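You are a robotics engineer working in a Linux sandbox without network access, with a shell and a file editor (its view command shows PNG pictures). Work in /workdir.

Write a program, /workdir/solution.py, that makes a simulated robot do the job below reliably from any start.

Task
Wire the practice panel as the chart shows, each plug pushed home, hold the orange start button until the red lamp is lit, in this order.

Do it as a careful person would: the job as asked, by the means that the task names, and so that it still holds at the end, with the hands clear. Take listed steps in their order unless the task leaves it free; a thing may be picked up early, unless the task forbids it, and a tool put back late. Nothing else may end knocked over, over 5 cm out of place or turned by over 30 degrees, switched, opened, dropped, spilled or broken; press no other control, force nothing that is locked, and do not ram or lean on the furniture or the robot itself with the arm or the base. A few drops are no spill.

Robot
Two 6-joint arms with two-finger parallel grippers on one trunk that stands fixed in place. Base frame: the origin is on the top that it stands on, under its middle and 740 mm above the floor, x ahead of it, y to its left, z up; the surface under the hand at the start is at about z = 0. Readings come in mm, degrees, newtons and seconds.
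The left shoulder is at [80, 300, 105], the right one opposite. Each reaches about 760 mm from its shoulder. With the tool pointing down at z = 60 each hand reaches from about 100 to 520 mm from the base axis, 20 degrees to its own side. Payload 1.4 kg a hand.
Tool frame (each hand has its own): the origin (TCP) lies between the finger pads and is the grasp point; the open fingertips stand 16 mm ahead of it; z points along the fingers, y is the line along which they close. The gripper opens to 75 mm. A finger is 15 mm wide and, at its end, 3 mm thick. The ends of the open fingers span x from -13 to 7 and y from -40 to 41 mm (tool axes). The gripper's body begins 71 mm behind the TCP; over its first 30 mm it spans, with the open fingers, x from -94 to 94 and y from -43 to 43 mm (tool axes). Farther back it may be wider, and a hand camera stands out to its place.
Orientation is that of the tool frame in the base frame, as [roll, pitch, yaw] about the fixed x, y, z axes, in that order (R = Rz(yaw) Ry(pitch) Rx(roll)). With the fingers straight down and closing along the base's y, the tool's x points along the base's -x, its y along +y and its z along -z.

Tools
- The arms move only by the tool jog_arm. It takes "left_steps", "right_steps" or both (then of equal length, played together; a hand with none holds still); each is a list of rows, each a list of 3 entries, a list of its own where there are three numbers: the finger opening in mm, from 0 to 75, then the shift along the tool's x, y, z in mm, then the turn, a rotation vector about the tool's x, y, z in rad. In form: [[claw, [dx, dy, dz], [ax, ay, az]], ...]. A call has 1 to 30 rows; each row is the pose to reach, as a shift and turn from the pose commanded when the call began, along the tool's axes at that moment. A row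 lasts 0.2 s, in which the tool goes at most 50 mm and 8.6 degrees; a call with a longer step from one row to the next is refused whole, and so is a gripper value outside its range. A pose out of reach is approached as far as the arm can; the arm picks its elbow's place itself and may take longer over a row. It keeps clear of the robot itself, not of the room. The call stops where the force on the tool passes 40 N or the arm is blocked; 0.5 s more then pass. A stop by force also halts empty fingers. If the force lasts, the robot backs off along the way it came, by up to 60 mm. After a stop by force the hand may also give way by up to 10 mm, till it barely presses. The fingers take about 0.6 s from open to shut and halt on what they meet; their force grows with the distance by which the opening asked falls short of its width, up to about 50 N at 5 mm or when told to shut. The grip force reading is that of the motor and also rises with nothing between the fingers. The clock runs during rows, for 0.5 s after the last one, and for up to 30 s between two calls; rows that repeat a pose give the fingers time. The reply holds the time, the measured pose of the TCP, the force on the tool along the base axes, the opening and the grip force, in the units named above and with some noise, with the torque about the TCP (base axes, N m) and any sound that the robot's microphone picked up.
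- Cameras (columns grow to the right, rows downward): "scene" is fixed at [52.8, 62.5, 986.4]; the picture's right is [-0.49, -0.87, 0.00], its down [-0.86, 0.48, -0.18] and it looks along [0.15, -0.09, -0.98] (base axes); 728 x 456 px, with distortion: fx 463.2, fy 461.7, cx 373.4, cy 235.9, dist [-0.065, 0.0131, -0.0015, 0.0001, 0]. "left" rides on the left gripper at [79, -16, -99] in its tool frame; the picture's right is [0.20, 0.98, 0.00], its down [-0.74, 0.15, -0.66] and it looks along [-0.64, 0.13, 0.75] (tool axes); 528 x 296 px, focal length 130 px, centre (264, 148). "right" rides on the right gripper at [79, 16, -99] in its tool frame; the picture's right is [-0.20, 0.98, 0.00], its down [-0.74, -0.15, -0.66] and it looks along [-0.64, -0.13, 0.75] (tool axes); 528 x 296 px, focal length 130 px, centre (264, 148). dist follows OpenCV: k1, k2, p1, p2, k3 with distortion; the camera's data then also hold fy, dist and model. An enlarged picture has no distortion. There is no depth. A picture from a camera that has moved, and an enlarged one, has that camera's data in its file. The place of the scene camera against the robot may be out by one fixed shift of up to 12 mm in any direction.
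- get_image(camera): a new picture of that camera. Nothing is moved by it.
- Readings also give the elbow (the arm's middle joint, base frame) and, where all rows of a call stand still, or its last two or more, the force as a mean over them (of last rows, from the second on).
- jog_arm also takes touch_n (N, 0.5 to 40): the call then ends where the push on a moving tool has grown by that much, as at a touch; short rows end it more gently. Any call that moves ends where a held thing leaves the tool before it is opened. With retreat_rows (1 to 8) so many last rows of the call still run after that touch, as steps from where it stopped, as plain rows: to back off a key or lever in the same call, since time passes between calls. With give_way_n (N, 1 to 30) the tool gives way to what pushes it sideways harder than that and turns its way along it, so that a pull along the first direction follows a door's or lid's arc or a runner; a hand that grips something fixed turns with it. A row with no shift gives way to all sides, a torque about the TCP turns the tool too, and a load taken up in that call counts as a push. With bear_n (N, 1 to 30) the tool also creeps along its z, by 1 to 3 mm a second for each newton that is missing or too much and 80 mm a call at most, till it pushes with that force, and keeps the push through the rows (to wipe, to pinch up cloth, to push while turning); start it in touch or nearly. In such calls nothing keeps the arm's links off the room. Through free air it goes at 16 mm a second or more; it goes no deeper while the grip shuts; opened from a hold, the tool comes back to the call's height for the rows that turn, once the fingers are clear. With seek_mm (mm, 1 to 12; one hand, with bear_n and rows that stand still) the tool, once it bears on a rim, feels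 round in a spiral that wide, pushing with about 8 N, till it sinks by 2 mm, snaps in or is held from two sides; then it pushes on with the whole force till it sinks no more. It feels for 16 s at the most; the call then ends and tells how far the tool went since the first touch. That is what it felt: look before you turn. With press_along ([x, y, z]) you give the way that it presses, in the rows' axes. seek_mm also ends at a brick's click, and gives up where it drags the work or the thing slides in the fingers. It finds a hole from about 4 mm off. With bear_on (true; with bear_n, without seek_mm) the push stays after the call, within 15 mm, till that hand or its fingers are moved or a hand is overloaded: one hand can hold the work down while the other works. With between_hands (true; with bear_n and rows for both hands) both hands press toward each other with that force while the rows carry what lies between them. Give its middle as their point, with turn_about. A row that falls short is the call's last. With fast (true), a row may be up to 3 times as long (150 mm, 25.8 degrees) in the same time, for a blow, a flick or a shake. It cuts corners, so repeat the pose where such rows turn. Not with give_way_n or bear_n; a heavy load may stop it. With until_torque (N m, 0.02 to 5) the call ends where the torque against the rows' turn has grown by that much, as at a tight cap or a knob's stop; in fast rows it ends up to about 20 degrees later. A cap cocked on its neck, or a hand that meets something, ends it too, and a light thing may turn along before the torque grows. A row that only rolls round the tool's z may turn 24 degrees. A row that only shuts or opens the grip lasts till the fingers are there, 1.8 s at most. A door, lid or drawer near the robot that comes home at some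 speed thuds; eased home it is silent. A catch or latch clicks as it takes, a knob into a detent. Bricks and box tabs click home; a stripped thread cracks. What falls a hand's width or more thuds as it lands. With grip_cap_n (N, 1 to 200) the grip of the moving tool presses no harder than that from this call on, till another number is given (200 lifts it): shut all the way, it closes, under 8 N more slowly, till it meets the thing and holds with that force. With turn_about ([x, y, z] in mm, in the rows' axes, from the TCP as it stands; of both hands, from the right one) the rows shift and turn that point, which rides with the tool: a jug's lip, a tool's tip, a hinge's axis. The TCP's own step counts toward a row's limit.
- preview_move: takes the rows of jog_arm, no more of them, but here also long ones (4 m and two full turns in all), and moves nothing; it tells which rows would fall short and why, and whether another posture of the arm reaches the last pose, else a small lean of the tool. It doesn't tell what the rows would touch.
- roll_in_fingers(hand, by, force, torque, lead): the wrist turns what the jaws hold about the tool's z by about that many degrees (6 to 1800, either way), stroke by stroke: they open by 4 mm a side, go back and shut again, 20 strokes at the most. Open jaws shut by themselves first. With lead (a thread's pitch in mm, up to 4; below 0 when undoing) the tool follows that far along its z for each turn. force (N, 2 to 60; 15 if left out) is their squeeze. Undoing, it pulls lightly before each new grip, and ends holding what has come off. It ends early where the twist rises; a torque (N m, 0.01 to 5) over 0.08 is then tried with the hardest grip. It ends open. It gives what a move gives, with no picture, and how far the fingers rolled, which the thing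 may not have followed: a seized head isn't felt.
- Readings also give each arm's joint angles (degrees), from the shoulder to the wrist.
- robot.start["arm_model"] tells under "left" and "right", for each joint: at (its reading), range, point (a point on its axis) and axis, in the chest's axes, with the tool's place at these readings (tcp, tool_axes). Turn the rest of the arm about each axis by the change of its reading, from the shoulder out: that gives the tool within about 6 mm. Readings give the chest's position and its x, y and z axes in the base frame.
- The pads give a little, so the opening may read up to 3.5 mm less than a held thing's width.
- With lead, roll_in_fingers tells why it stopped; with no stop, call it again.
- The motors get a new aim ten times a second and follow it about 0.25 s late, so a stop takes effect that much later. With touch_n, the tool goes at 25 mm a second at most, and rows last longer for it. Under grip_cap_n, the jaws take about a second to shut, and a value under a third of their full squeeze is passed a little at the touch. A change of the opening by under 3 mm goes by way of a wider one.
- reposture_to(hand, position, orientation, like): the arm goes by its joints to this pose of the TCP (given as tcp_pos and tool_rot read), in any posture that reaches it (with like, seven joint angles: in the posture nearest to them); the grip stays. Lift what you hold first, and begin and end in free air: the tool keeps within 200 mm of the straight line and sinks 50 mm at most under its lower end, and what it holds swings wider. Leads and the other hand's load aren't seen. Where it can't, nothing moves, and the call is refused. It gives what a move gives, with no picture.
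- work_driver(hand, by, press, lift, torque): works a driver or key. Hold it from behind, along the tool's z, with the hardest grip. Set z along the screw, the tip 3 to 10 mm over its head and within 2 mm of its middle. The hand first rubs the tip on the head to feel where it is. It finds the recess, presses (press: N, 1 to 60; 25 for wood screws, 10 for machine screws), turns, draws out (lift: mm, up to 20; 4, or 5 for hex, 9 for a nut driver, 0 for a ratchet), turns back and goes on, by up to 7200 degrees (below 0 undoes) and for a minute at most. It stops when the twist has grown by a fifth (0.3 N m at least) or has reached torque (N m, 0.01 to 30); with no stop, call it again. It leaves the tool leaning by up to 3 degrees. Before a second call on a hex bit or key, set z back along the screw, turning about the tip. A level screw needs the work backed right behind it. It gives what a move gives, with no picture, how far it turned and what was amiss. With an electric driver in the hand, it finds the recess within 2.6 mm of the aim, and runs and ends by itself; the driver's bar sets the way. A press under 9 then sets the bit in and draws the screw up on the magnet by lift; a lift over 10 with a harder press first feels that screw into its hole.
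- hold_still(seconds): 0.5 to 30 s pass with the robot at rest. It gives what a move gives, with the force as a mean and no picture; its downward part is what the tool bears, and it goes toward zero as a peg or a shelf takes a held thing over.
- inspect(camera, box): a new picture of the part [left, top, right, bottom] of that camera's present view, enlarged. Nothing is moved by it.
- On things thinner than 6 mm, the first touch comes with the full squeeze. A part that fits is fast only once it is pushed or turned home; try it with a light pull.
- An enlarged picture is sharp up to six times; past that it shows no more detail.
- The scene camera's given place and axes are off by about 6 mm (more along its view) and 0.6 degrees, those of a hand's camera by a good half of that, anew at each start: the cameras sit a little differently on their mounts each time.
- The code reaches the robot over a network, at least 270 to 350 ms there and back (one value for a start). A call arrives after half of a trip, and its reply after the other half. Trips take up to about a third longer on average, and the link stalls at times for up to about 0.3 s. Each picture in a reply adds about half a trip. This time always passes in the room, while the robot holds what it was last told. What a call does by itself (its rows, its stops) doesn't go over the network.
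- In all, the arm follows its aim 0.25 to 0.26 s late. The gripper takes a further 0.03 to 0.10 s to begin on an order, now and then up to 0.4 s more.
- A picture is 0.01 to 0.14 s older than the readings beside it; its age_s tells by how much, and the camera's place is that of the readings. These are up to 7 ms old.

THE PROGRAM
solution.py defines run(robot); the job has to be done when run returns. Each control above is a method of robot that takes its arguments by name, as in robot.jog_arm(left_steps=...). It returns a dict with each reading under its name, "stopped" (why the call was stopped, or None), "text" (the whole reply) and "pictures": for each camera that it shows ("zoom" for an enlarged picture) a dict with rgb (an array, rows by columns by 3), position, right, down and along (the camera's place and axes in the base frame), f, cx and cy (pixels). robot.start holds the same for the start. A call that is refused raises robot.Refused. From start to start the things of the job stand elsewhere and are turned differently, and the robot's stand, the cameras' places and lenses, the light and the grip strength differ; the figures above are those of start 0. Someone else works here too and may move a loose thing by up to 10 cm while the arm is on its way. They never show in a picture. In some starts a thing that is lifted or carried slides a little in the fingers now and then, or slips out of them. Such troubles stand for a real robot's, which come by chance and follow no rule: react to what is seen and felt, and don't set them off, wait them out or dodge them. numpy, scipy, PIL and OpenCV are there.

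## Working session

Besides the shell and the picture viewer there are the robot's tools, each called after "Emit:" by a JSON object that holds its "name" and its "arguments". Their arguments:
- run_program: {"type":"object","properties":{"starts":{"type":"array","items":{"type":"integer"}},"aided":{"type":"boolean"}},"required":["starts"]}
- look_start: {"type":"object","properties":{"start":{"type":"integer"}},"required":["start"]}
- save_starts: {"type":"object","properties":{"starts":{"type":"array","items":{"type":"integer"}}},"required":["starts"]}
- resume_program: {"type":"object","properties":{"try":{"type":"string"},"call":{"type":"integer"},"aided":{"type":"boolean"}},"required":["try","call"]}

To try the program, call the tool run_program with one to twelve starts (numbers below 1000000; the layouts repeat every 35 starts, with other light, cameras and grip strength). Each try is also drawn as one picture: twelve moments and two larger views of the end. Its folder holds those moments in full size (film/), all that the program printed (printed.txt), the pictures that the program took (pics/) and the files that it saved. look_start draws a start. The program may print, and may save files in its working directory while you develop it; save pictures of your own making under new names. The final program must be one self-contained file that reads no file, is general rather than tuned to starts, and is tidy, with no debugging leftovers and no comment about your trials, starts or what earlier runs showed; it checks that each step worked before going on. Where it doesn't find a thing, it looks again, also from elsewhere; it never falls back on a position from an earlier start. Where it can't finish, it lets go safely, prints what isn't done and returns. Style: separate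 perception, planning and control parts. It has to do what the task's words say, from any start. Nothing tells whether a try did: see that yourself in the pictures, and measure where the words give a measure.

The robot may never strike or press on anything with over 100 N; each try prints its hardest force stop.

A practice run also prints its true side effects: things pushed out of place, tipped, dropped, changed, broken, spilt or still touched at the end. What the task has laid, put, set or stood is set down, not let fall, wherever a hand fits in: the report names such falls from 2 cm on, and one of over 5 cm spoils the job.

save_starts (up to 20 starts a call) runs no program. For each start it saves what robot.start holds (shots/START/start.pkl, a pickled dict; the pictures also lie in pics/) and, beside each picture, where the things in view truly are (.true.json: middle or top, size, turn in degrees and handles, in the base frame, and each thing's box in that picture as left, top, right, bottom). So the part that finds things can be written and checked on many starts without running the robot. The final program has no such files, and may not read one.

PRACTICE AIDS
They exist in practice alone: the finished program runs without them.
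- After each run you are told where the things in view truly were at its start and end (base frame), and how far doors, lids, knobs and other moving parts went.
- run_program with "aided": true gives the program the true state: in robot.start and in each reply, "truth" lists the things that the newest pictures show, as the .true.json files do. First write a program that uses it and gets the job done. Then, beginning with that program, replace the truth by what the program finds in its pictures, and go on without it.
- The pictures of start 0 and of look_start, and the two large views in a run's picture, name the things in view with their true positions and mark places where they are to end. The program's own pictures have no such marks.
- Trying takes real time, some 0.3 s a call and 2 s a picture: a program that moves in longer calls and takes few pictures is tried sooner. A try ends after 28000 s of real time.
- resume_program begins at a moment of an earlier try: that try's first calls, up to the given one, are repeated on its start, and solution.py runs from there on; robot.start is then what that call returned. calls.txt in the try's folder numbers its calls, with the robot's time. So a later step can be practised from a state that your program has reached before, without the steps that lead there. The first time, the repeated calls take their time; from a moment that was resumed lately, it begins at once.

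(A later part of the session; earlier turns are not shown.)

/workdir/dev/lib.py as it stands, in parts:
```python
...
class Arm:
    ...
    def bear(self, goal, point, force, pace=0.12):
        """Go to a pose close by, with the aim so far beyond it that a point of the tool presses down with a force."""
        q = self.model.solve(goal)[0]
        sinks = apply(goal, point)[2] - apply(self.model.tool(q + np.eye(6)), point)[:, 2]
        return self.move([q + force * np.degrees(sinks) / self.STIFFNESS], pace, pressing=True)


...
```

```bash
cd /workdir
for s in 8 15; do echo == $s; grep -v "socket off\|press:\|lying\|LAMP\|^Setback\|cannot reach its goal\|learn\|standing\|CHECK\|snap" runs/023_start$s/printed.txt | cut -c1-190 | sed 's/ true .*->/ ->/' | head -75; done
```

```text
== 8
[27 73s] CAL left 4 [-0.4  0.3  0.5  2.2 -0.4  0.9  0.5 -0.4  0.   5.2  0.4  0.1] [ 76.7 -14.1 -97.2]
[27 73s] CAL right 4 [-0.2  0.3  0.6  0.1  1.1 -1.3 -0.7 -0.8 -0.  -3.6 -1.3  0.3] [  80.8   15.  -100.3]
[29 73s] STEP red [[-12, 368, 6, -169, -2], [-3, 321, 6, -169, -2]] -> ('left', 'left', '+24 V', [-12, 368], 'cost 5.6 grasp 2.6 angle 68
[40 98s]   held ang 65.3 back 24.9 sunk 2.2 b0.94 p0.92 prior 65.3 gap 11.4
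[52 124s]   held ang 29.6 back 26.6 sunk 2.0 b0.70 p0.79 prior 29.5 gap 11.0
[52 124s] pivoted [ 95.  126.5 124.9] [[103, 123, 97, -180, 81], [20, 307, 6, -90, 1]]
[96 194s] PLUG_IN FAILED
[144 267s] PLUG_IN FAILED
[190 340s] PLUG_IN FAILED
[190 340s]   (raise) the red plug does not go into socket +24 V
[195 358s] LAID [ 88.1 223.7  98.1] [[73, 207, 11, -139, 22], [21, 299, 6, 112, 0]]
[205 387s] STEP red [[76, 210, 6, -108, 2], [21, 299, 6, 112, 0]] -> ('left', 'left', '+24 V', [21, 299], 'cost 3.4 grasp 2.4 angle 66')
[215 414s]   held ang 63.7 back 19.6 sunk 6.4 b0.84 p0.83 prior 63.8 gap 11.3
[226 439s]   held ang 28.7 back 21.5 sunk 2.7 b0.64 p0.79 prior 28.5 gap 11.1
[226 439s] pivoted [ 95.2 125.8 123. ] [[86, 203, 7, 161, 6], [104, 124, 99, -180, 77]]
[280 520s] PLUG_IN FAILED
[311 573s] PUSH FAILED
[320 589s]   NO PANEL
[321 589s]   NO PANEL
[321 589s]   (raise) the left camera does not make out the panel around socket +24 V
[334 617s]   held ang 29.1 back 20.3 sunk 2.9 b0.68 p0.79 prior 28.9 gap 11.0
[334 617s] pivoted [ 96.1 124.7 127.4] [[82, 193, 7, 149, 6], [106, 122, 105, -179, 75]]
[366 673s] PUSH FAILED
[395 718s] PLUG_IN FAILED
[395 718s]   (raise) the red plug does not go into socket +24 V
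[400 734s] LAID [-86.9 220.2  92.8] [[81, 180, 6, 4, 0], [-79, 215, 7, 22, 0]]
[410 764s] STEP red [[-77, 216, 6, -158, -1], [82, 180, 6, -177, -1]] -> ('left', 'left', '+24 V', [-77, 216], 'cost 2.7 grasp 2.4 angle 67')
[410 764s] HANDSEARCH red
[413 782s] STEP red [[-80, 214, 5, -158, 1]] -> ('left', 'left', '+24 V', [-80, 214], 'cost 3.0 grasp 2.2 angle 65')
[424 802s]   held ang 66.8 back 23.4 sunk 2.5 b0.91 p0.88 prior 66.9 gap 11.8
[436 828s]   held ang 29.2 back 24.2 sunk 2.1 b0.51 p0.74 prior 29.1 gap 11.5
[436 828s] pivoted [ 94.8 125.  125.9] [[79, 178, 7, 94, 5], [103, 123, 99, 74, 86]]
[465 879s]   ! ['left hand out of reach, approached as far as the arm can: row 9 (row 9: the arm would meet']
[466 880s]   ! ['left hand out of reach, approached as far as the arm can: row 2 (row 2: the arm would meet']
[468 885s] PUSH FAILED
[481 913s] INSERTED +24 V [[76, 176, 8, 110, 12], [12, 122, 63, 36, 89]]
[484 918s] STEP red [[78, 176, 6, -179, 1]] -> ('left', 'left', 'FUSE 1', [78, 176], 'cost 3.5 grasp 3.3 angle 81')
[484 918s] HANDSEARCH red
[533 1087s] STEP red [[78, 176, 6, -179, 1]] -> ('left', 'left', 'FUSE 1', [78, 176], 'cost 3.5 grasp 3.3 angle 81')
[545 1109s]   held ang 73.6 back 24.8 sunk 5.1 b0.86 p0.86 prior 73.9 gap 11.4
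[557 1134s]   held ang 29.5 back 26.8 sunk 2.2 b0.80 p0.79 prior 29.2 gap 11.1
[557 1134s] pivoted [ 96.5  83.4 124.3] [[105, 81, 96, 91, 80], [12, 122, 63, 36, 90]]
[578 1173s] PUSH FAILED
[595 1204s] INSERTED FUSE 1 [[12, 76, 63, 82, 90], [12, 122, 63, 35, 90]]
[598 1209s] STEP yellow [[30, 215, 6, -158, -1], [7, 257, 6, -157, 1]] -> ('left', 'left', 'FUSE 2', [7, 257], 'cost 4.8 grasp 2.3 angle 65
[608 1230s]   held ang 65.1 back 23.6 sunk 0.6 b0.84 p0.96 prior 65.1 gap 10.8
[620 1257s]   held ang 29.0 back 23.4 sunk -0.5 b0.63 p0.60 prior 28.8 gap 11.4
[620 1257s] pivoted [ 97.7  43.4 123.8] [[104, 41, 97, -179, 81], [48, 188, 6, 137, 0]]
[645 1304s] PUSH FAILED
[666 1340s] INSERTED FUSE 2 [[-48, 76, 63, 130, 89], [74, 200, 6, -78, 0]]
[669 1345s] STEP yellow [[74, 200, 6, 101, 0]] -> ('left', 'left', 'START 13', [74, 200], 'cost 8.8 grasp 8.8 angle 114')
[679 1368s]   held ang 107.6 back 21.2 sunk 1.0 b0.52 p0.84 prior 108.0 gap 11.3
[690 1394s]   held ang 55.4 back 22.6 sunk 3.7 b0.77 p0.74 prior 55.3 gap 11.2
[690 1394s] pivoted [ -77.9 -158.3  119.9] [[-48, 76, 63, 129, 90], [-76, -169, 97, -122, 85]]
[701 1420s]   held ang 29.2 back 24.1 sunk 2.0 b0.70 p0.68 prior 29.1 gap 11.0
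[701 1420s] pivoted [ 97.6 -64.  128.6] [[-48, 76, 63, 129, 90], [105, -67, 103, -42, 74]]
[746 1501s] INSERTED START 13 [[-48, 76, 63, 129, 90], [-11, -18, 61, -51, 0]]
[749 1506s] STEP green [[22, -244, 6, 180, -1], [21, -196, 6, -180, 1]] -> ('right', 'right', 'RUN X1', [22, -244], 'cost 3.7 grasp 2.9 
[759 1527s]   held ang 75.9 back 24.6 sunk 2.7 b0.91 p0.82 prior 76.1 gap 11.2
[770 1550s]   held ang 29.2 back 26.6 sunk 2.3 b0.85 p0.79 prior 29.0 gap 10.9
[770 1550s] pivoted [  95.6 -125.5  125.8] [[20, -183, 7, 107, 7], [104, -123, 97, 179, 81]]
[823 1632s] PLUG_IN FAILED
[880 1722s] PUSH FAILED
[881 1726s] PLUG_IN FAILED
[897 1762s] INSERTED RUN X1 [[22, -187, 6, 117, 2], [-8, -75, 66, 170, 90]]
[900 1766s] STEP green [[23, -187, 6, -149, 0]] -> ('right', 'right', 'START 14', [23, -187], 'cost 9.5 grasp 9.4 angle 83')
[910 1788s]   held ang 87.5 back 21.7 sunk 4.2 b0.90 p0.81 prior 87.7 gap 11.4
[919 1809s]   held ang 35.4 back 24.6 sunk 1.5 b0.62 p0.76 prior 35.1 gap 11.0
[919 1809s] pivoted [  93.7 -126.4  125.5] [[102, -124, 98, 90, 79], [-8, -75, 66, 170, 89]]
[939 1850s] PUSH FAILED
[963 1894s] INSERTED START 14 [[-52, -25, 63, 139, 90], [-8, -75, 66, 170, 90]]
[966 1900s] STEP blue [[-82, -281, 6, 175, -1], [-78, -233, 6, 172, -1]] -> ('right', 'right', 'RUN X2', [-82, -281], 'cost 4.1 grasp 2.
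[976 1920s]   held ang 66.7 back 23.7 sunk -0.5 b0.87 p0.75 prior 66.6 gap 11.3
[987 1944s]   held ang 29.5 back 24.7 sunk 2.0 b0.66 p0.74 prior 29.3 gap 11.2
[987 1944s] pivoted [  97.2 -126.5  120. ] [[13, -192, 6, -152, 0], [104, -124, 93, -180, 84]]
== 15
[28 73s] CAL left 4 [ 0.  -0.1  0.9  3.9 -0.2 -1.4  0.5 -0.2 -0.  13.7 -1.8  0.4] [[82.11457720575962, -17.680350563785733, -105.10100342358533]]
[28 73s] CAL right 4 [ -0.7  -0.1  -0.8  -4.5  -1.1   1.6  -1.5  -0.3  -0.1 -29.9  -7.7  -0.7] [ 78.4  13.7 -91.9]
[30 73s] STEP red [[-5, 375, 6, -158, -2], [13, 331, 6, -158, -2]] -> ('left', 'left', '+24 V', [-5, 375], 'cost 6.2 grasp 2.6 angle 68')
[40 97s]   held ang 66.2 back 24.8 sunk 1.9 b0.94 p0.88 prior 66.2 gap 11.5
[50 119s]   held ang 28.5 back 26.0 sunk 0.1 b0.72 p0.55 prior 28.2 gap 11.0
[50 119s] pivoted [ 96.6 128.5 122.3] [[104, 126, 93, -180, 77], [29, 306, 6, -42, 0]]
[94 191s] PLUG_IN FAILED
[141 266s] PLUG_IN FAILED
[158 304s] INSERTED +24 V [[-8, 130, 59, 104, 2], [31, 291, 6, -73, 0]]
[161 311s] STEP red [[31, 291, 6, 107, 0], [-7, 130, 58, 101, 0]] -> ('left', 'left', 'FUSE 1', [31, 291], 'cost 3.1 grasp 2.9 angle 74')
[171 336s]   held ang 74.6 back 23.3 sunk 0.2 b0.90 p0.64 prior 74.7 gap 11.2
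[181 360s]   held ang 28.9 back 23.7 sunk 1.8 b0.69 p0.75 prior 28.8 gap 11.5
[181 360s] pivoted [ 94.6 107.4 122.8] [[-1, 127, 59, 96, 0], [102, 106, 96, -45, 85]]
[204 405s] INSERTED FUSE 1 [[1, 123, 60, 61, -3], [12, 76, 63, -55, 89]]
[207 410s] STEP yellow [[-51, 233, 6, 156, 0], [-70, 189, 6, 156, 0]] -> ('left', 'left', 'FUSE 2', [-51, 233], 'cost 3.1 grasp 3.1 angle 
[217 433s]   held ang 67.1 back 22.9 sunk 4.0 b0.94 p0.88 prior 67.3 gap 11.3
[229 459s]   held ang 28.4 back 24.1 sunk 2.5 b0.73 p0.85 prior 28.3 gap 11.0
[229 459s] pivoted [ 94.   62.1 122.4] [[103, 61, 95, -180, 84], [-30, 166, 6, 1, 0]]
[246 496s] PUSH FAILED
[265 531s]   ! ['left hand out of reach, approached as far as the arm can: row 2 (row 2: the arm would meet']
[267 535s] PUSH FAILED
[293 578s] PLUG_IN FAILED
[340 653s] PUSH FAILED
[361 689s] INSERTED FUSE 2 [[-48, 76, 63, 82, 90], [-12, 163, 6, 4, 0]]
[364 695s] STEP yellow [[-11, 163, 6, -177, 1]] -> None
[364 695s] HANDSEARCH yellow
[367 707s] STEP yellow [[-13, 165, 9, -177, 0]] -> ('left', 'left', 'START 13', [-13, 165], 'cost 16.0 grasp 16.0 angle 105')
[369 712s]   (raise) the left hand cannot take the yellow plug where it lies
[372 718s] STEP yellow [[-10, 163, 6, -177, 0]] -> None
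[372 718s] HANDSEARCH yellow
[375 734s] STEP yellow [[-13, 164, 9, -175, 1]] -> ('left', 'left', 'START 13', [-13, 164], 'cost 24.3 grasp 16.3 angle 104')
[377 738s]   (raise) the left hand cannot take the yellow plug where it lies
[380 744s] STEP yellow [[-11, 163, 6, -178, 1]] -> None
[380 744s] HANDSEARCH yellow
[383 756s] STEP yellow [[-13, 165, 8, -177, 0]] -> ('left', 'left', 'START 13', [-13, 165], 'cost 25.5 grasp 9.5 angle 68')
[385 760s]   (raise) the left hand cannot take the yellow plug where it lies
[388 766s] STEP yellow [[-11, 163, 6, -176, 0]] -> None
[388 766s] HANDSEARCH yellow
[391 779s] STEP yellow [[-13, 165, 9, -177, 0]] -> ('left', 'left', 'START 13', [-13, 165], 'cost 40.0 grasp 16.0 angle 105')
[405 809s]   (raise) the yellow plug does not lie still
[408 815s] STEP green [[-129, -177, 6, 140, 0], [-160, -214, 6, 141, -1]] -> ('right', 'right', 'RUN X1', [-160, -214], 'cost 3.9 gras
[418 836s]   held ang 66.6 back 22.8 sunk 1.0 b0.97 p0.79 prior 66.6 gap 11.0
[430 863s]   held ang 29.5 back 24.5 sunk 3.6 b0.59 p0.74 prior 29.4 gap 11.1
[430 863s] pivoted [  94.9 -127.1  127.4] [[38, -164, 6, 97, 0], [103, -125, 102, 179, 86]]
[453 909s] INSERTED RUN X1 [[48, -187, 6, 120, 0], [-8, -75, 63, -142, 89]]
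[456 914s] STEP green [[48, -187, 6, -136, 0]] -> ('right', 'right', 'START 14', [48, -187], 'cost 9.7 grasp 9.7 angle 114')
[466 936s]   held ang 113.5 back 27.1 sunk 0.9 b0.73 p0.72 prior 113.4 gap 11.0
[466 936s]   (raise) there is no place to turn the plug
[470 952s] LAID [ -45.  -213.7   76.4] [[-67, -217, 6, 17, 0], [-8, -75, 63, -142, 90]]
[473 955s] STEP green [[-66, -217, 6, -166, 0]] -> ('right', 'right', 'START 14', [-66, -217], 'cost 2.9 grasp 2.9 angle 74')
[483 977s]   held ang 75.8 back 23.5 sunk 1.0 b0.84 p0.77 prior 75.9 gap 11.1
[493 1000s]   held ang 29.6 back 24.9 sunk 2.9 b0.57 p0.58 prior 29.4 gap 11.3
[493 1000s] pivoted [  94.2 -128.7  121.5] [[102, -127, 95, 90, 83], [-8, -75, 63, -142, 90]]
[511 1041s] INSERTED START 14 [[-52, -25, 63, 139, 89], [-8, -75, 63, -142, 90]]
[514 1046s] STEP blue [[-89, -362, 6, -176, 0], [-93, -317, 6, 177, -1]] -> ('right', 'right', 'RUN X2', [-89, -362], 'cost 7.2 grasp 2
[526 1070s]   held ang 74.8 back 23.7 sunk 0.7 b0.94 p0.82 prior 74.9 gap 11.1
[536 1094s]   held ang 29.5 back 24.5 sunk 3.4 b0.86 p0.84 prior 29.4 gap 11.3
[536 1094s] pivoted [  93.3 -124.5  121.4] [[42, -213, 6, 34, 0], [102, -122, 96, 179, 89]]
[553 1127s] INSERTED RUN X2 [[39, -206, 6, 47, 0], [-52, -75, 63, -140, 90]]
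[556 1132s] STEP blue [[40, -206, 6, -132, 0]] -> ('right', 'right', '0 V', [40, -206], 'cost 8.2 grasp 5.1 angle 90')
[566 1153s]   held ang 91.5 back 22.3 sunk 2.1 b0.93 p0.76 prior 91.6 gap 11.7
[577 1178s]   held ang 39.2 back 25.1 sunk 4.0 b0.89 p0.76 prior 39.1 gap 11.2
[577 1178s] pivoted [  92.9 -126.4  125.6] [[103, -125, 101, 45, 87], [-52, -75, 63, -140, 90]]
[593 1212s] INSERTED 0 V [[-48, 122, 63, 64, 89], [-52, -75, 63, -140, 90]]
[596 1218s] STEP yellow [[-10, 163, 6, -178, 0]] -> None
[596 1218s] HANDSEARCH yellow
[599 1233s] STEP yellow [[-12, 164, 9, -176, 1]] -> None
[599 1233s]   (raise) no yellow plug lies where a hand can take it
[601 1233s] STEP yellow [[-10, 164, 6, -178, 0]] -> None
[601 1233s] HANDSEARCH yellow
[604 1244s] STEP yellow [[-13, 165, 8, -176, 0]] -> ('left', 'left', 'START 13', [-13, 165], 'cost 42.2 grasp 9.5 angle 68')
[606 1248s]   (raise) the left hand cannot take the yellow plug where it lies
[609 1254s] STEP yellow [[-11, 163, 6, -178, 0]] -> None
[609 1254s] HANDSEARCH yellow
[612 1265s] STEP yellow [[-13, 165, 9, -176, 1]] -> ('left', 'left', 'START 13', [-13, 165], 'cost 56.6 grasp 15.9 angle 104')
```

```bash
cd /workdir && wc -l parts/*.py dev/*.py && cat build.py
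```

```text
   139 parts/a_geometry.py
   189 parts/b_models.py
   171 parts/c_pictures.py
   173 parts/d_panel.py
   216 parts/e_plugs.py
   232 parts/f_planning.py
   152 parts/g_control.py
   321 parts/h_skills.py
   282 parts/i_job.py
    47 dev/ba.py
    19 dev/chart.py
    41 dev/err.py
    23 dev/fr.py
   101 dev/hooks.py
    15 dev/lay.py
  1891 dev/lib.py
    60 dev/mock.py
    17 dev/mont.py
    15 dev/rect.py
    10 dev/sheet.py
     6 dev/show.py
    16 dev/shp.py
     4 dev/st.py
    23 dev/t1.py
    20 dev/t10.py
    27 dev/t11.py
    30 dev/t12.py
    12 dev/t13.py
    21 dev/t14.py
    12 dev/t15.py
    24 dev/t16.py
    14 dev/t2.py
    14 dev/t3.py
    21 dev/t4.py
     7 dev/t5.py
     9 dev/t6.py
    33 dev/t7.py
    29 dev/t8.py
    13 dev/t9.py
    20 dev/tab.py
    20 dev/tk.py
    37 dev/u2.py
    27 dev/util.py
     4 dev/x1.py
    16 dev/x2.py
  4573 total
import glob,sys
def text(upto='z'):
    return '\n\n'.join(open(f).read().rstrip('\n')+'\n' for f in sorted(glob.glob('/workdir/parts/*.py')) if f.split('/')[-1][0]<=upto)
if __name__=='__main__':
    t=text(); open('/workdir/dev/lib.py','w').write(t)
    if len(sys.argv)>1:
        if sys.argv[1]=='final': open('/workdir/solution.py','w').write(t)
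        else: open('/workdir/solution.py','w').write(t+'\n\n'+open('/workdir/dev/'+sys.argv[1]).read())
```

```bash
cd /workdir && cat parts/a_geometry.py parts/b_models.py
```

```text
"""Wire the practice panel as its chart shows, then hold START until the RUN lamp is lit.

Every plug is picked from above, turned in the fingers against the panel's edge until it points
nearly along them, steered over its socket by the hand's camera and pushed home.

The parts are: geometry, models of the things and the robot, perception, planning, control, the job.
Lengths are in mm, angles in degrees. All places are in the panel's frame: the origin is on the table
under the panel's middle, x points away from the operator, y to the left and z up.
"""
from contextlib import suppress
from dataclasses import dataclass, field
from functools import partial, reduce
from itertools import product

import cv2
import numpy as np
from scipy.optimize import least_squares
from scipy.sparse.csgraph import dijkstra
from scipy.spatial.transform import Rotation

# ======================================================================================================
# Geometry
# ======================================================================================================

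UP = np.array([0.0, 0.0, 1.0])
IDENTITY = np.eye(4)


def unit(v):
    v = np.asarray(v, float)
    return v / np.maximum(np.linalg.norm(v, axis=-1, keepdims=True), 1e-12)


def length(v):
    return np.linalg.norm(v, axis=-1)


def heading(degrees):
    """Level unit vectors."""
    angle = np.radians(degrees)
    return np.stack([np.cos(angle), np.sin(angle), 0 * angle], -1)


def bearing(v):
    return np.degrees(np.arctan2(v[..., 1], v[..., 0]))


def angle_between(a, b):
    return np.degrees(np.arccos(np.clip((unit(a) * unit(b)).sum(-1), -1, 1)))


def turn(axis, degrees):
    """Rotation matrices about one axis."""
    cross = np.cross(np.eye(3), unit(axis))
    angle = np.radians(degrees)[..., None, None]
    return np.eye(3) + np.sin(angle) * cross + (1 - np.cos(angle)) * cross @ cross


def rotvec(R):
    return Rotation.from_matrix(R).as_rotvec(degrees=True)


def from_rotvec(v):
    return Rotation.from_rotvec(v, degrees=True).as_matrix()


def turn_onto(a, b):
    """The least rotation that takes direction a to direction b."""
    return from_rotvec(unit(np.cross(a, b)) * angle_between(a, b))


def pose(R, p):
    T = np.zeros(np.broadcast_shapes(np.shape(R)[:-2], np.shape(p)[:-1]) + (4, 4))
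    T[..., :3, :3], T[..., :3, 3], T[..., 3, 3] = R, p, 1
    return T


def frame(z, y, origin):
    """The pose with the given z axis whose y axis is nearest to the given one."""
    z, x = unit(z), unit(np.cross(y, z))
    return pose(np.stack(np.broadcast_arrays(x, np.cross(z, x), z), -1), origin)


def inv(T):
    return np.linalg.inv(T)


def apply(T, points):
    """Points moved by one pose, or by each pose of a stack."""
    points = np.asarray(points, float)
    shift = T[..., :3, 3] if points.ndim == 1 or T.ndim == 2 else T[..., None, :3, 3]
    return points @ np.swapaxes(T[..., :3, :3], -1, -2) + shift


def shifted(T, offset):
    return pose(T[..., :3, :3], T[..., :3, 3] + np.asarray(offset, float))


def nudged(T, change):
    """T turned about its own origin by the rotation vector change[:3] and shifted by change[3:]."""
    return pose(from_rotvec(change[:3]) @ T[:3, :3], T[:3, 3] + change[3:])


def change_between(A, B):
    """The change for which nudged(A, change) is B."""
    return np.concatenate([rotvec(B[..., :3, :3] @ np.swapaxes(A[..., :3, :3], -1, -2)),
                           B[..., :3, 3] - A[..., :3, 3]], -1)


def placed(R, local, world):
    """The pose with rotation R that brings a point of its own frame to a point of the world."""
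    return pose(R, world - R @ local)


def nearest_rotation(columns):
    u, _, vt = np.linalg.svd(np.array(columns, float).T)
    return u @ vt


def grid(*ranges):
    return [values.ravel() for values in np.meshgrid(*ranges)]


def cube(middle, half):
    return middle + half * np.stack(grid([-1, 1], [-1, 1], [-1, 1]), 1)


def disc(middle, radius):
    return middle + radius * heading(np.arange(12) * 30.0)


def segment_distance(points, a, b):
    share = np.clip((points - a) @ (b - a) / ((b - a) @ (b - a)), 0, 1)
    return length(points - a - share[..., None] * (b - a))


def box_distance(points, low, high):
    out = np.maximum(np.asarray(low) - points, points - np.asarray(high))
    return length(np.maximum(out, 0)) + np.minimum(out.max(-1), 0)
# ======================================================================================================
# Models of the things and the robot
# ======================================================================================================

PANEL_HALF, PANEL_TOP = np.array([85.0, 150.0]), 52.0
SOCKET_TOP, SOCKET_RADIUS, BUTTON_TRAVEL = 54.5, 7.5, 4.0
SOCKETS = {'+24 V': (12, 122), '0 V': (-48, 122), 'FUSE 1': (12, 76), 'FUSE 2': (-48, 76),
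           'JOG 13': (-8, 27), 'JOG 14': (-52, 27), 'START 13': (-8, -25), 'START 14': (-52, -25),
           'RUN X1': (-8, -75), 'RUN X2': (-52, -75), 'READY X1': (-8, -122), 'READY X2': (-52, -122)}
# name: x, y, radius, foot, top, colour
FITTINGS = {'FUSE': (48, 76, 8, 52, 62, 'dark'), 'JOG': (48, 27, 13.5, 58, 66, 'orange'),
            'START': (48, -25, 13.5, 58, 66, 'orange'), 'RUN': (48, -75, 14.2, 52, 62, 'red'),
            'READY': (48, -122, 14.2, 52, 62, 'green'), 'SUPPLY': (48, 122, 17, 52, 52, 'cyan')}
ROUND_PARTS = {name: (x, y, SOCKET_RADIUS, PANEL_TOP, SOCKET_TOP, {'+24 V': 'red', '0 V': 'blue'}.get(name, 'dark'))
               for name, (x, y) in SOCKETS.items()} | FITTINGS
LEAD_COLOURS, LEAD_LENGTH = ('red', 'yellow', 'green', 'blue'), 350.0

# The chart leans on a stand and shows the panel enlarged. Its origin is the middle of its lower edge.
CHART_SCALE, CHART_MIDDLE, CHART_SIZE = 1.26, 156.0, np.array([195.0, 420.0, 268.0])
CHART_SLOPE = np.array([np.cos(np.radians(61.5)), 0, np.sin(np.radians(61.5))])
CHART_NORMAL = np.cross([0, 1, 0], -CHART_SLOPE)

# Boxes (low corner, high corner): the panel, its sockets, its buttons, and the neighbouring work place.
FIXED_BOXES = [([-85, -150, 0], [85, 150, PANEL_TOP]), ([-60, -130, 0], [20, 130, SOCKET_TOP]),
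               ([34, -137, 0], [62, 85, 66]), ([215, 450, 0], [500, 950, 330])]
WORK_ZONE = ([-345, -560], [290, 560])
CHART_ZONE, BACK_WALL = ([150, -340, 0], [450, 340, 280]), 405.0

# A plug's origin is where the pin leaves the body; z runs along the pin and y stands on a flat of the body.
PIN_LENGTH, BODY_LENGTH, PLUG_RADIUS, BOOT_END = 18.0, 34.0, 6.0, 42.0
PIN_TIP, PLUG_MIDDLE = np.array([0, 0, PIN_LENGTH]), np.array([0, 0, -15.0])

# Where a plug picked off the table lies between the pads (tool frame), and how far behind its origin.
PINCH, HOLD_BACK, FINGER_TIP = np.array([-1.0, 0, 10.5]), 23.0, 16.0
FINGER_MARK, SHUT_TIPS = np.array([4.2, 1.5, 15.3]), np.array([2.0, 0, FINGER_TIP])
HELD_GAPS = (9.5, 14.0)


def top_of(name):
    x, y, _, _, top, _ = ROUND_PARTS[name]
    return np.array([x, y, top], float)


def on_chart(x, y):
    return (CHART_MIDDLE + CHART_SCALE * x) * CHART_SLOPE + [0, CHART_SCALE * y, 0]


def seated_plug(socket):
    return frame(-UP, [0, 1, 0], top_of(socket))


def held_plug(angle, hold_back=HOLD_BACK, sunk=0.0):
    """A plug in the tool's frame, turned by an angle from the fingers toward the camera and sunk away from it."""
    R = turn([0, 1, 0], np.float64(angle))
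    return pose(R, PINCH + np.asarray(hold_back)[..., None] * R[:, 2] - sunk * R[:, 0])


def grip_angle(held):
    return np.degrees(np.arctan2(held[0, 2], held[2, 2]))


def grip_place(held):
    """The hold_back and sunk of a held plug."""
    sunk, _, along = apply(inv(held), PINCH)
    return -along, sunk


def lathe(profile, sides):
    """Corners of a many-sided solid of revolution from (z, radius across the flats) pairs."""
    ring = heading((np.arange(sides) + 0.5) * 360 / sides) / np.cos(np.pi / sides)
    return np.concatenate([radius * ring + z * UP for z, radius in profile])


PLUG_PARTS = {'body': lathe([(0, 6), (-31, 6), (-BODY_LENGTH, 4.7)], 8),
              'boot': lathe([(-BODY_LENGTH, 3.7), (-BOOT_END, 2.5)], 12),
              'pin': lathe([(0, 2), (15.5, 2), (PIN_LENGTH, 0.8)], 12)}


class Kinematics:
    """Closed-form kinematics of one arm in the robot's frame, from the robot's description of its joints.

    The joints are swing, shoulder, elbow, wrist pitch, wrist yaw and roll."""

    USED = [0, 1, 3, 4, 5, 6]

    def __init__(self, description, chest):
        self.at, self.limits, points, axes = (np.array(description[key], float)[self.USED]
                                              for key in ('at', 'range', 'point', 'axis'))
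        self.points, self.axes = points + chest, unit(axes)
        self.home = pose(nearest_rotation(description['tool_axes']), np.array(description['tcp']) + chest)
        self.foot = self.points[0] * [1, 1, 0]
        wrist = self.points[5] + self.axes[5] * ((self.points[4] - self.points[5]) @ self.axes[5])
        self.wrist_in_tool = apply(inv(self.home), wrist)
        chain = (np.array([*self.points[1:4], wrist]) - self.foot) @ np.array([heading(bearing(wrist - self.foot)), UP]).T
        self.shoulder = chain[0]
        self.upper, self.fore, self.neck = length(np.diff(chain, axis=0))
        self.signs = np.sign([self.axes[0, 2], 1, 1, 1, self.axes[4] @ -self.home[:3, 0], self.axes[5] @ self.home[:3, 2]])
        self.zero = np.zeros(6)
        self.zero = self.at - self.solve(self.home)[0]

    def links(self, q):
        """How the joint angles (..., 6) move each link from where the description has it."""
        T, moves = IDENTITY, []
        for point, axis, change in zip(self.points, self.axes, np.moveaxis(q - self.at, -1, 0)):
            T = T @ placed(turn(axis, change), point, point)
            moves.append(T)
        return moves

    def forward(self, q):
        return self.links(q)[-1] @ self.home

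    def skeleton(self, q):
        """The shoulder, the elbow, the forearm's end and the wrist."""
        moves = self.links(q)
        return np.stack([apply(moves[0], self.points[1]), apply(moves[1], self.points[2]), apply(moves[2], self.points[3]),
                         apply(moves[5] @ self.home, self.wrist_in_tool)], -2)

    def solve(self, T):
        """Joint angles for tool poses (..., 4, 4), and how far they keep from the arm's limits."""
        wrist = apply(T, self.wrist_in_tool) - self.foot
        ahead = heading(bearing(wrist))
        x, y, z = (T[..., :3, k] for k in range(3))
        x_left, y_left, z_left = ((axis * np.cross(UP, ahead)).sum(-1) for axis in (x, y, z))
        pitch = np.arctan2((z * ahead).sum(-1), z[..., 2]) % (2 * np.pi)
        out = length(wrist[..., :2]) - self.neck * np.sin(pitch) - self.shoulder[0]
        up = wrist[..., 2] - self.neck * np.cos(pitch) - self.shoulder[1]
        span = np.hypot(out, up)

        def corner(a, b, c):
            return np.arccos(np.clip((a * a + b * b - c * c) / (2 * a * b), -1, 1))
        shoulder = np.arctan2(out, up) - corner(self.upper, span, self.fore)
        elbow = np.pi - corner(self.upper, self.fore, span)
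        angles = [np.radians(bearing(wrist)), shoulder, elbow, pitch - shoulder - elbow,
                  np.arcsin(np.clip(z_left, -1, 1)), np.arctan2(x_left, y_left)]
        q = np.degrees(np.stack(angles, -1)) * self.signs + self.zero
        return q, np.minimum(self.margin(q), self.upper + self.fore - 3 - span)

    def margin(self, q):
        return np.minimum(q - self.limits[:, 0], self.limits[:, 1] - q).min(-1)


class ArmModel:
    """Where a hand and its camera truly are for given joint readings.

    It learns the joints' offsets and the foot's pose from sightings of the panel. What is left over at the
    latest sighting is kept as a fix for the moves close by."""

    SPREAD = np.r_[3, 3, 3, 3, 3, 3, 1, 1, 1, 15, 15, 3]
    SCATTER = np.r_[0.4, 0.4, 0.4, 1.5, 1.5, 1.5]

    def __init__(self, kinematics, robot_pose, seat):
        self.kinematics, self.seat = kinematics, seat
        self.drawn_foot = robot_pose @ pose(np.eye(3), kinematics.foot)
        self.errors, self.fix, self.sightings = np.zeros(12), IDENTITY, []

    @property
    def base(self):
        return self.fix @ nudged(self.drawn_foot, self.errors[6:]) @ pose(np.eye(3), -self.kinematics.foot)

    @property
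    def foot(self):
        return apply(self.base, self.kinematics.foot)

    @property
    def doubt(self):
        """By how many degrees and millimetres the camera's pose may be out."""
        return [(4.0, 20.0), (1.9, 10.0), (1.4, 7.0), (1.0, 5.0)][min(len(self.sightings), 3)]

    def tool(self, q):
        return self.base @ self.kinematics.forward(q + self.errors[:6])

    def skeleton(self, q):
        return apply(self.base, self.kinematics.skeleton(q + self.errors[:6]))

    def solve(self, T):
        true, margin = self.kinematics.solve(inv(self.base) @ T)
        q = true - self.errors[:6]
        return q, np.minimum(margin + 2, self.kinematics.margin(q))

    def learn(self, q, camera):
        self.sightings = [(p, c) for p, c in self.sightings if np.abs(p - q).max() > 8] + [(q, camera)]
        joints, cameras = map(np.array, zip(*self.sightings))
        self.fix, tools = IDENTITY, cameras @ inv(self.seat)

        def misfit(errors):
            self.errors = errors
            return np.r_[(change_between(self.tool(joints), tools) / self.SCATTER).ravel(), errors / self.SPREAD]
        self.errors = least_squares(misfit, self.errors, loss='soft_l1', f_scale=2, x_scale=self.SPREAD, max_nfev=12).x
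        self.fix = tools[-1] @ inv(self.tool(q))
```

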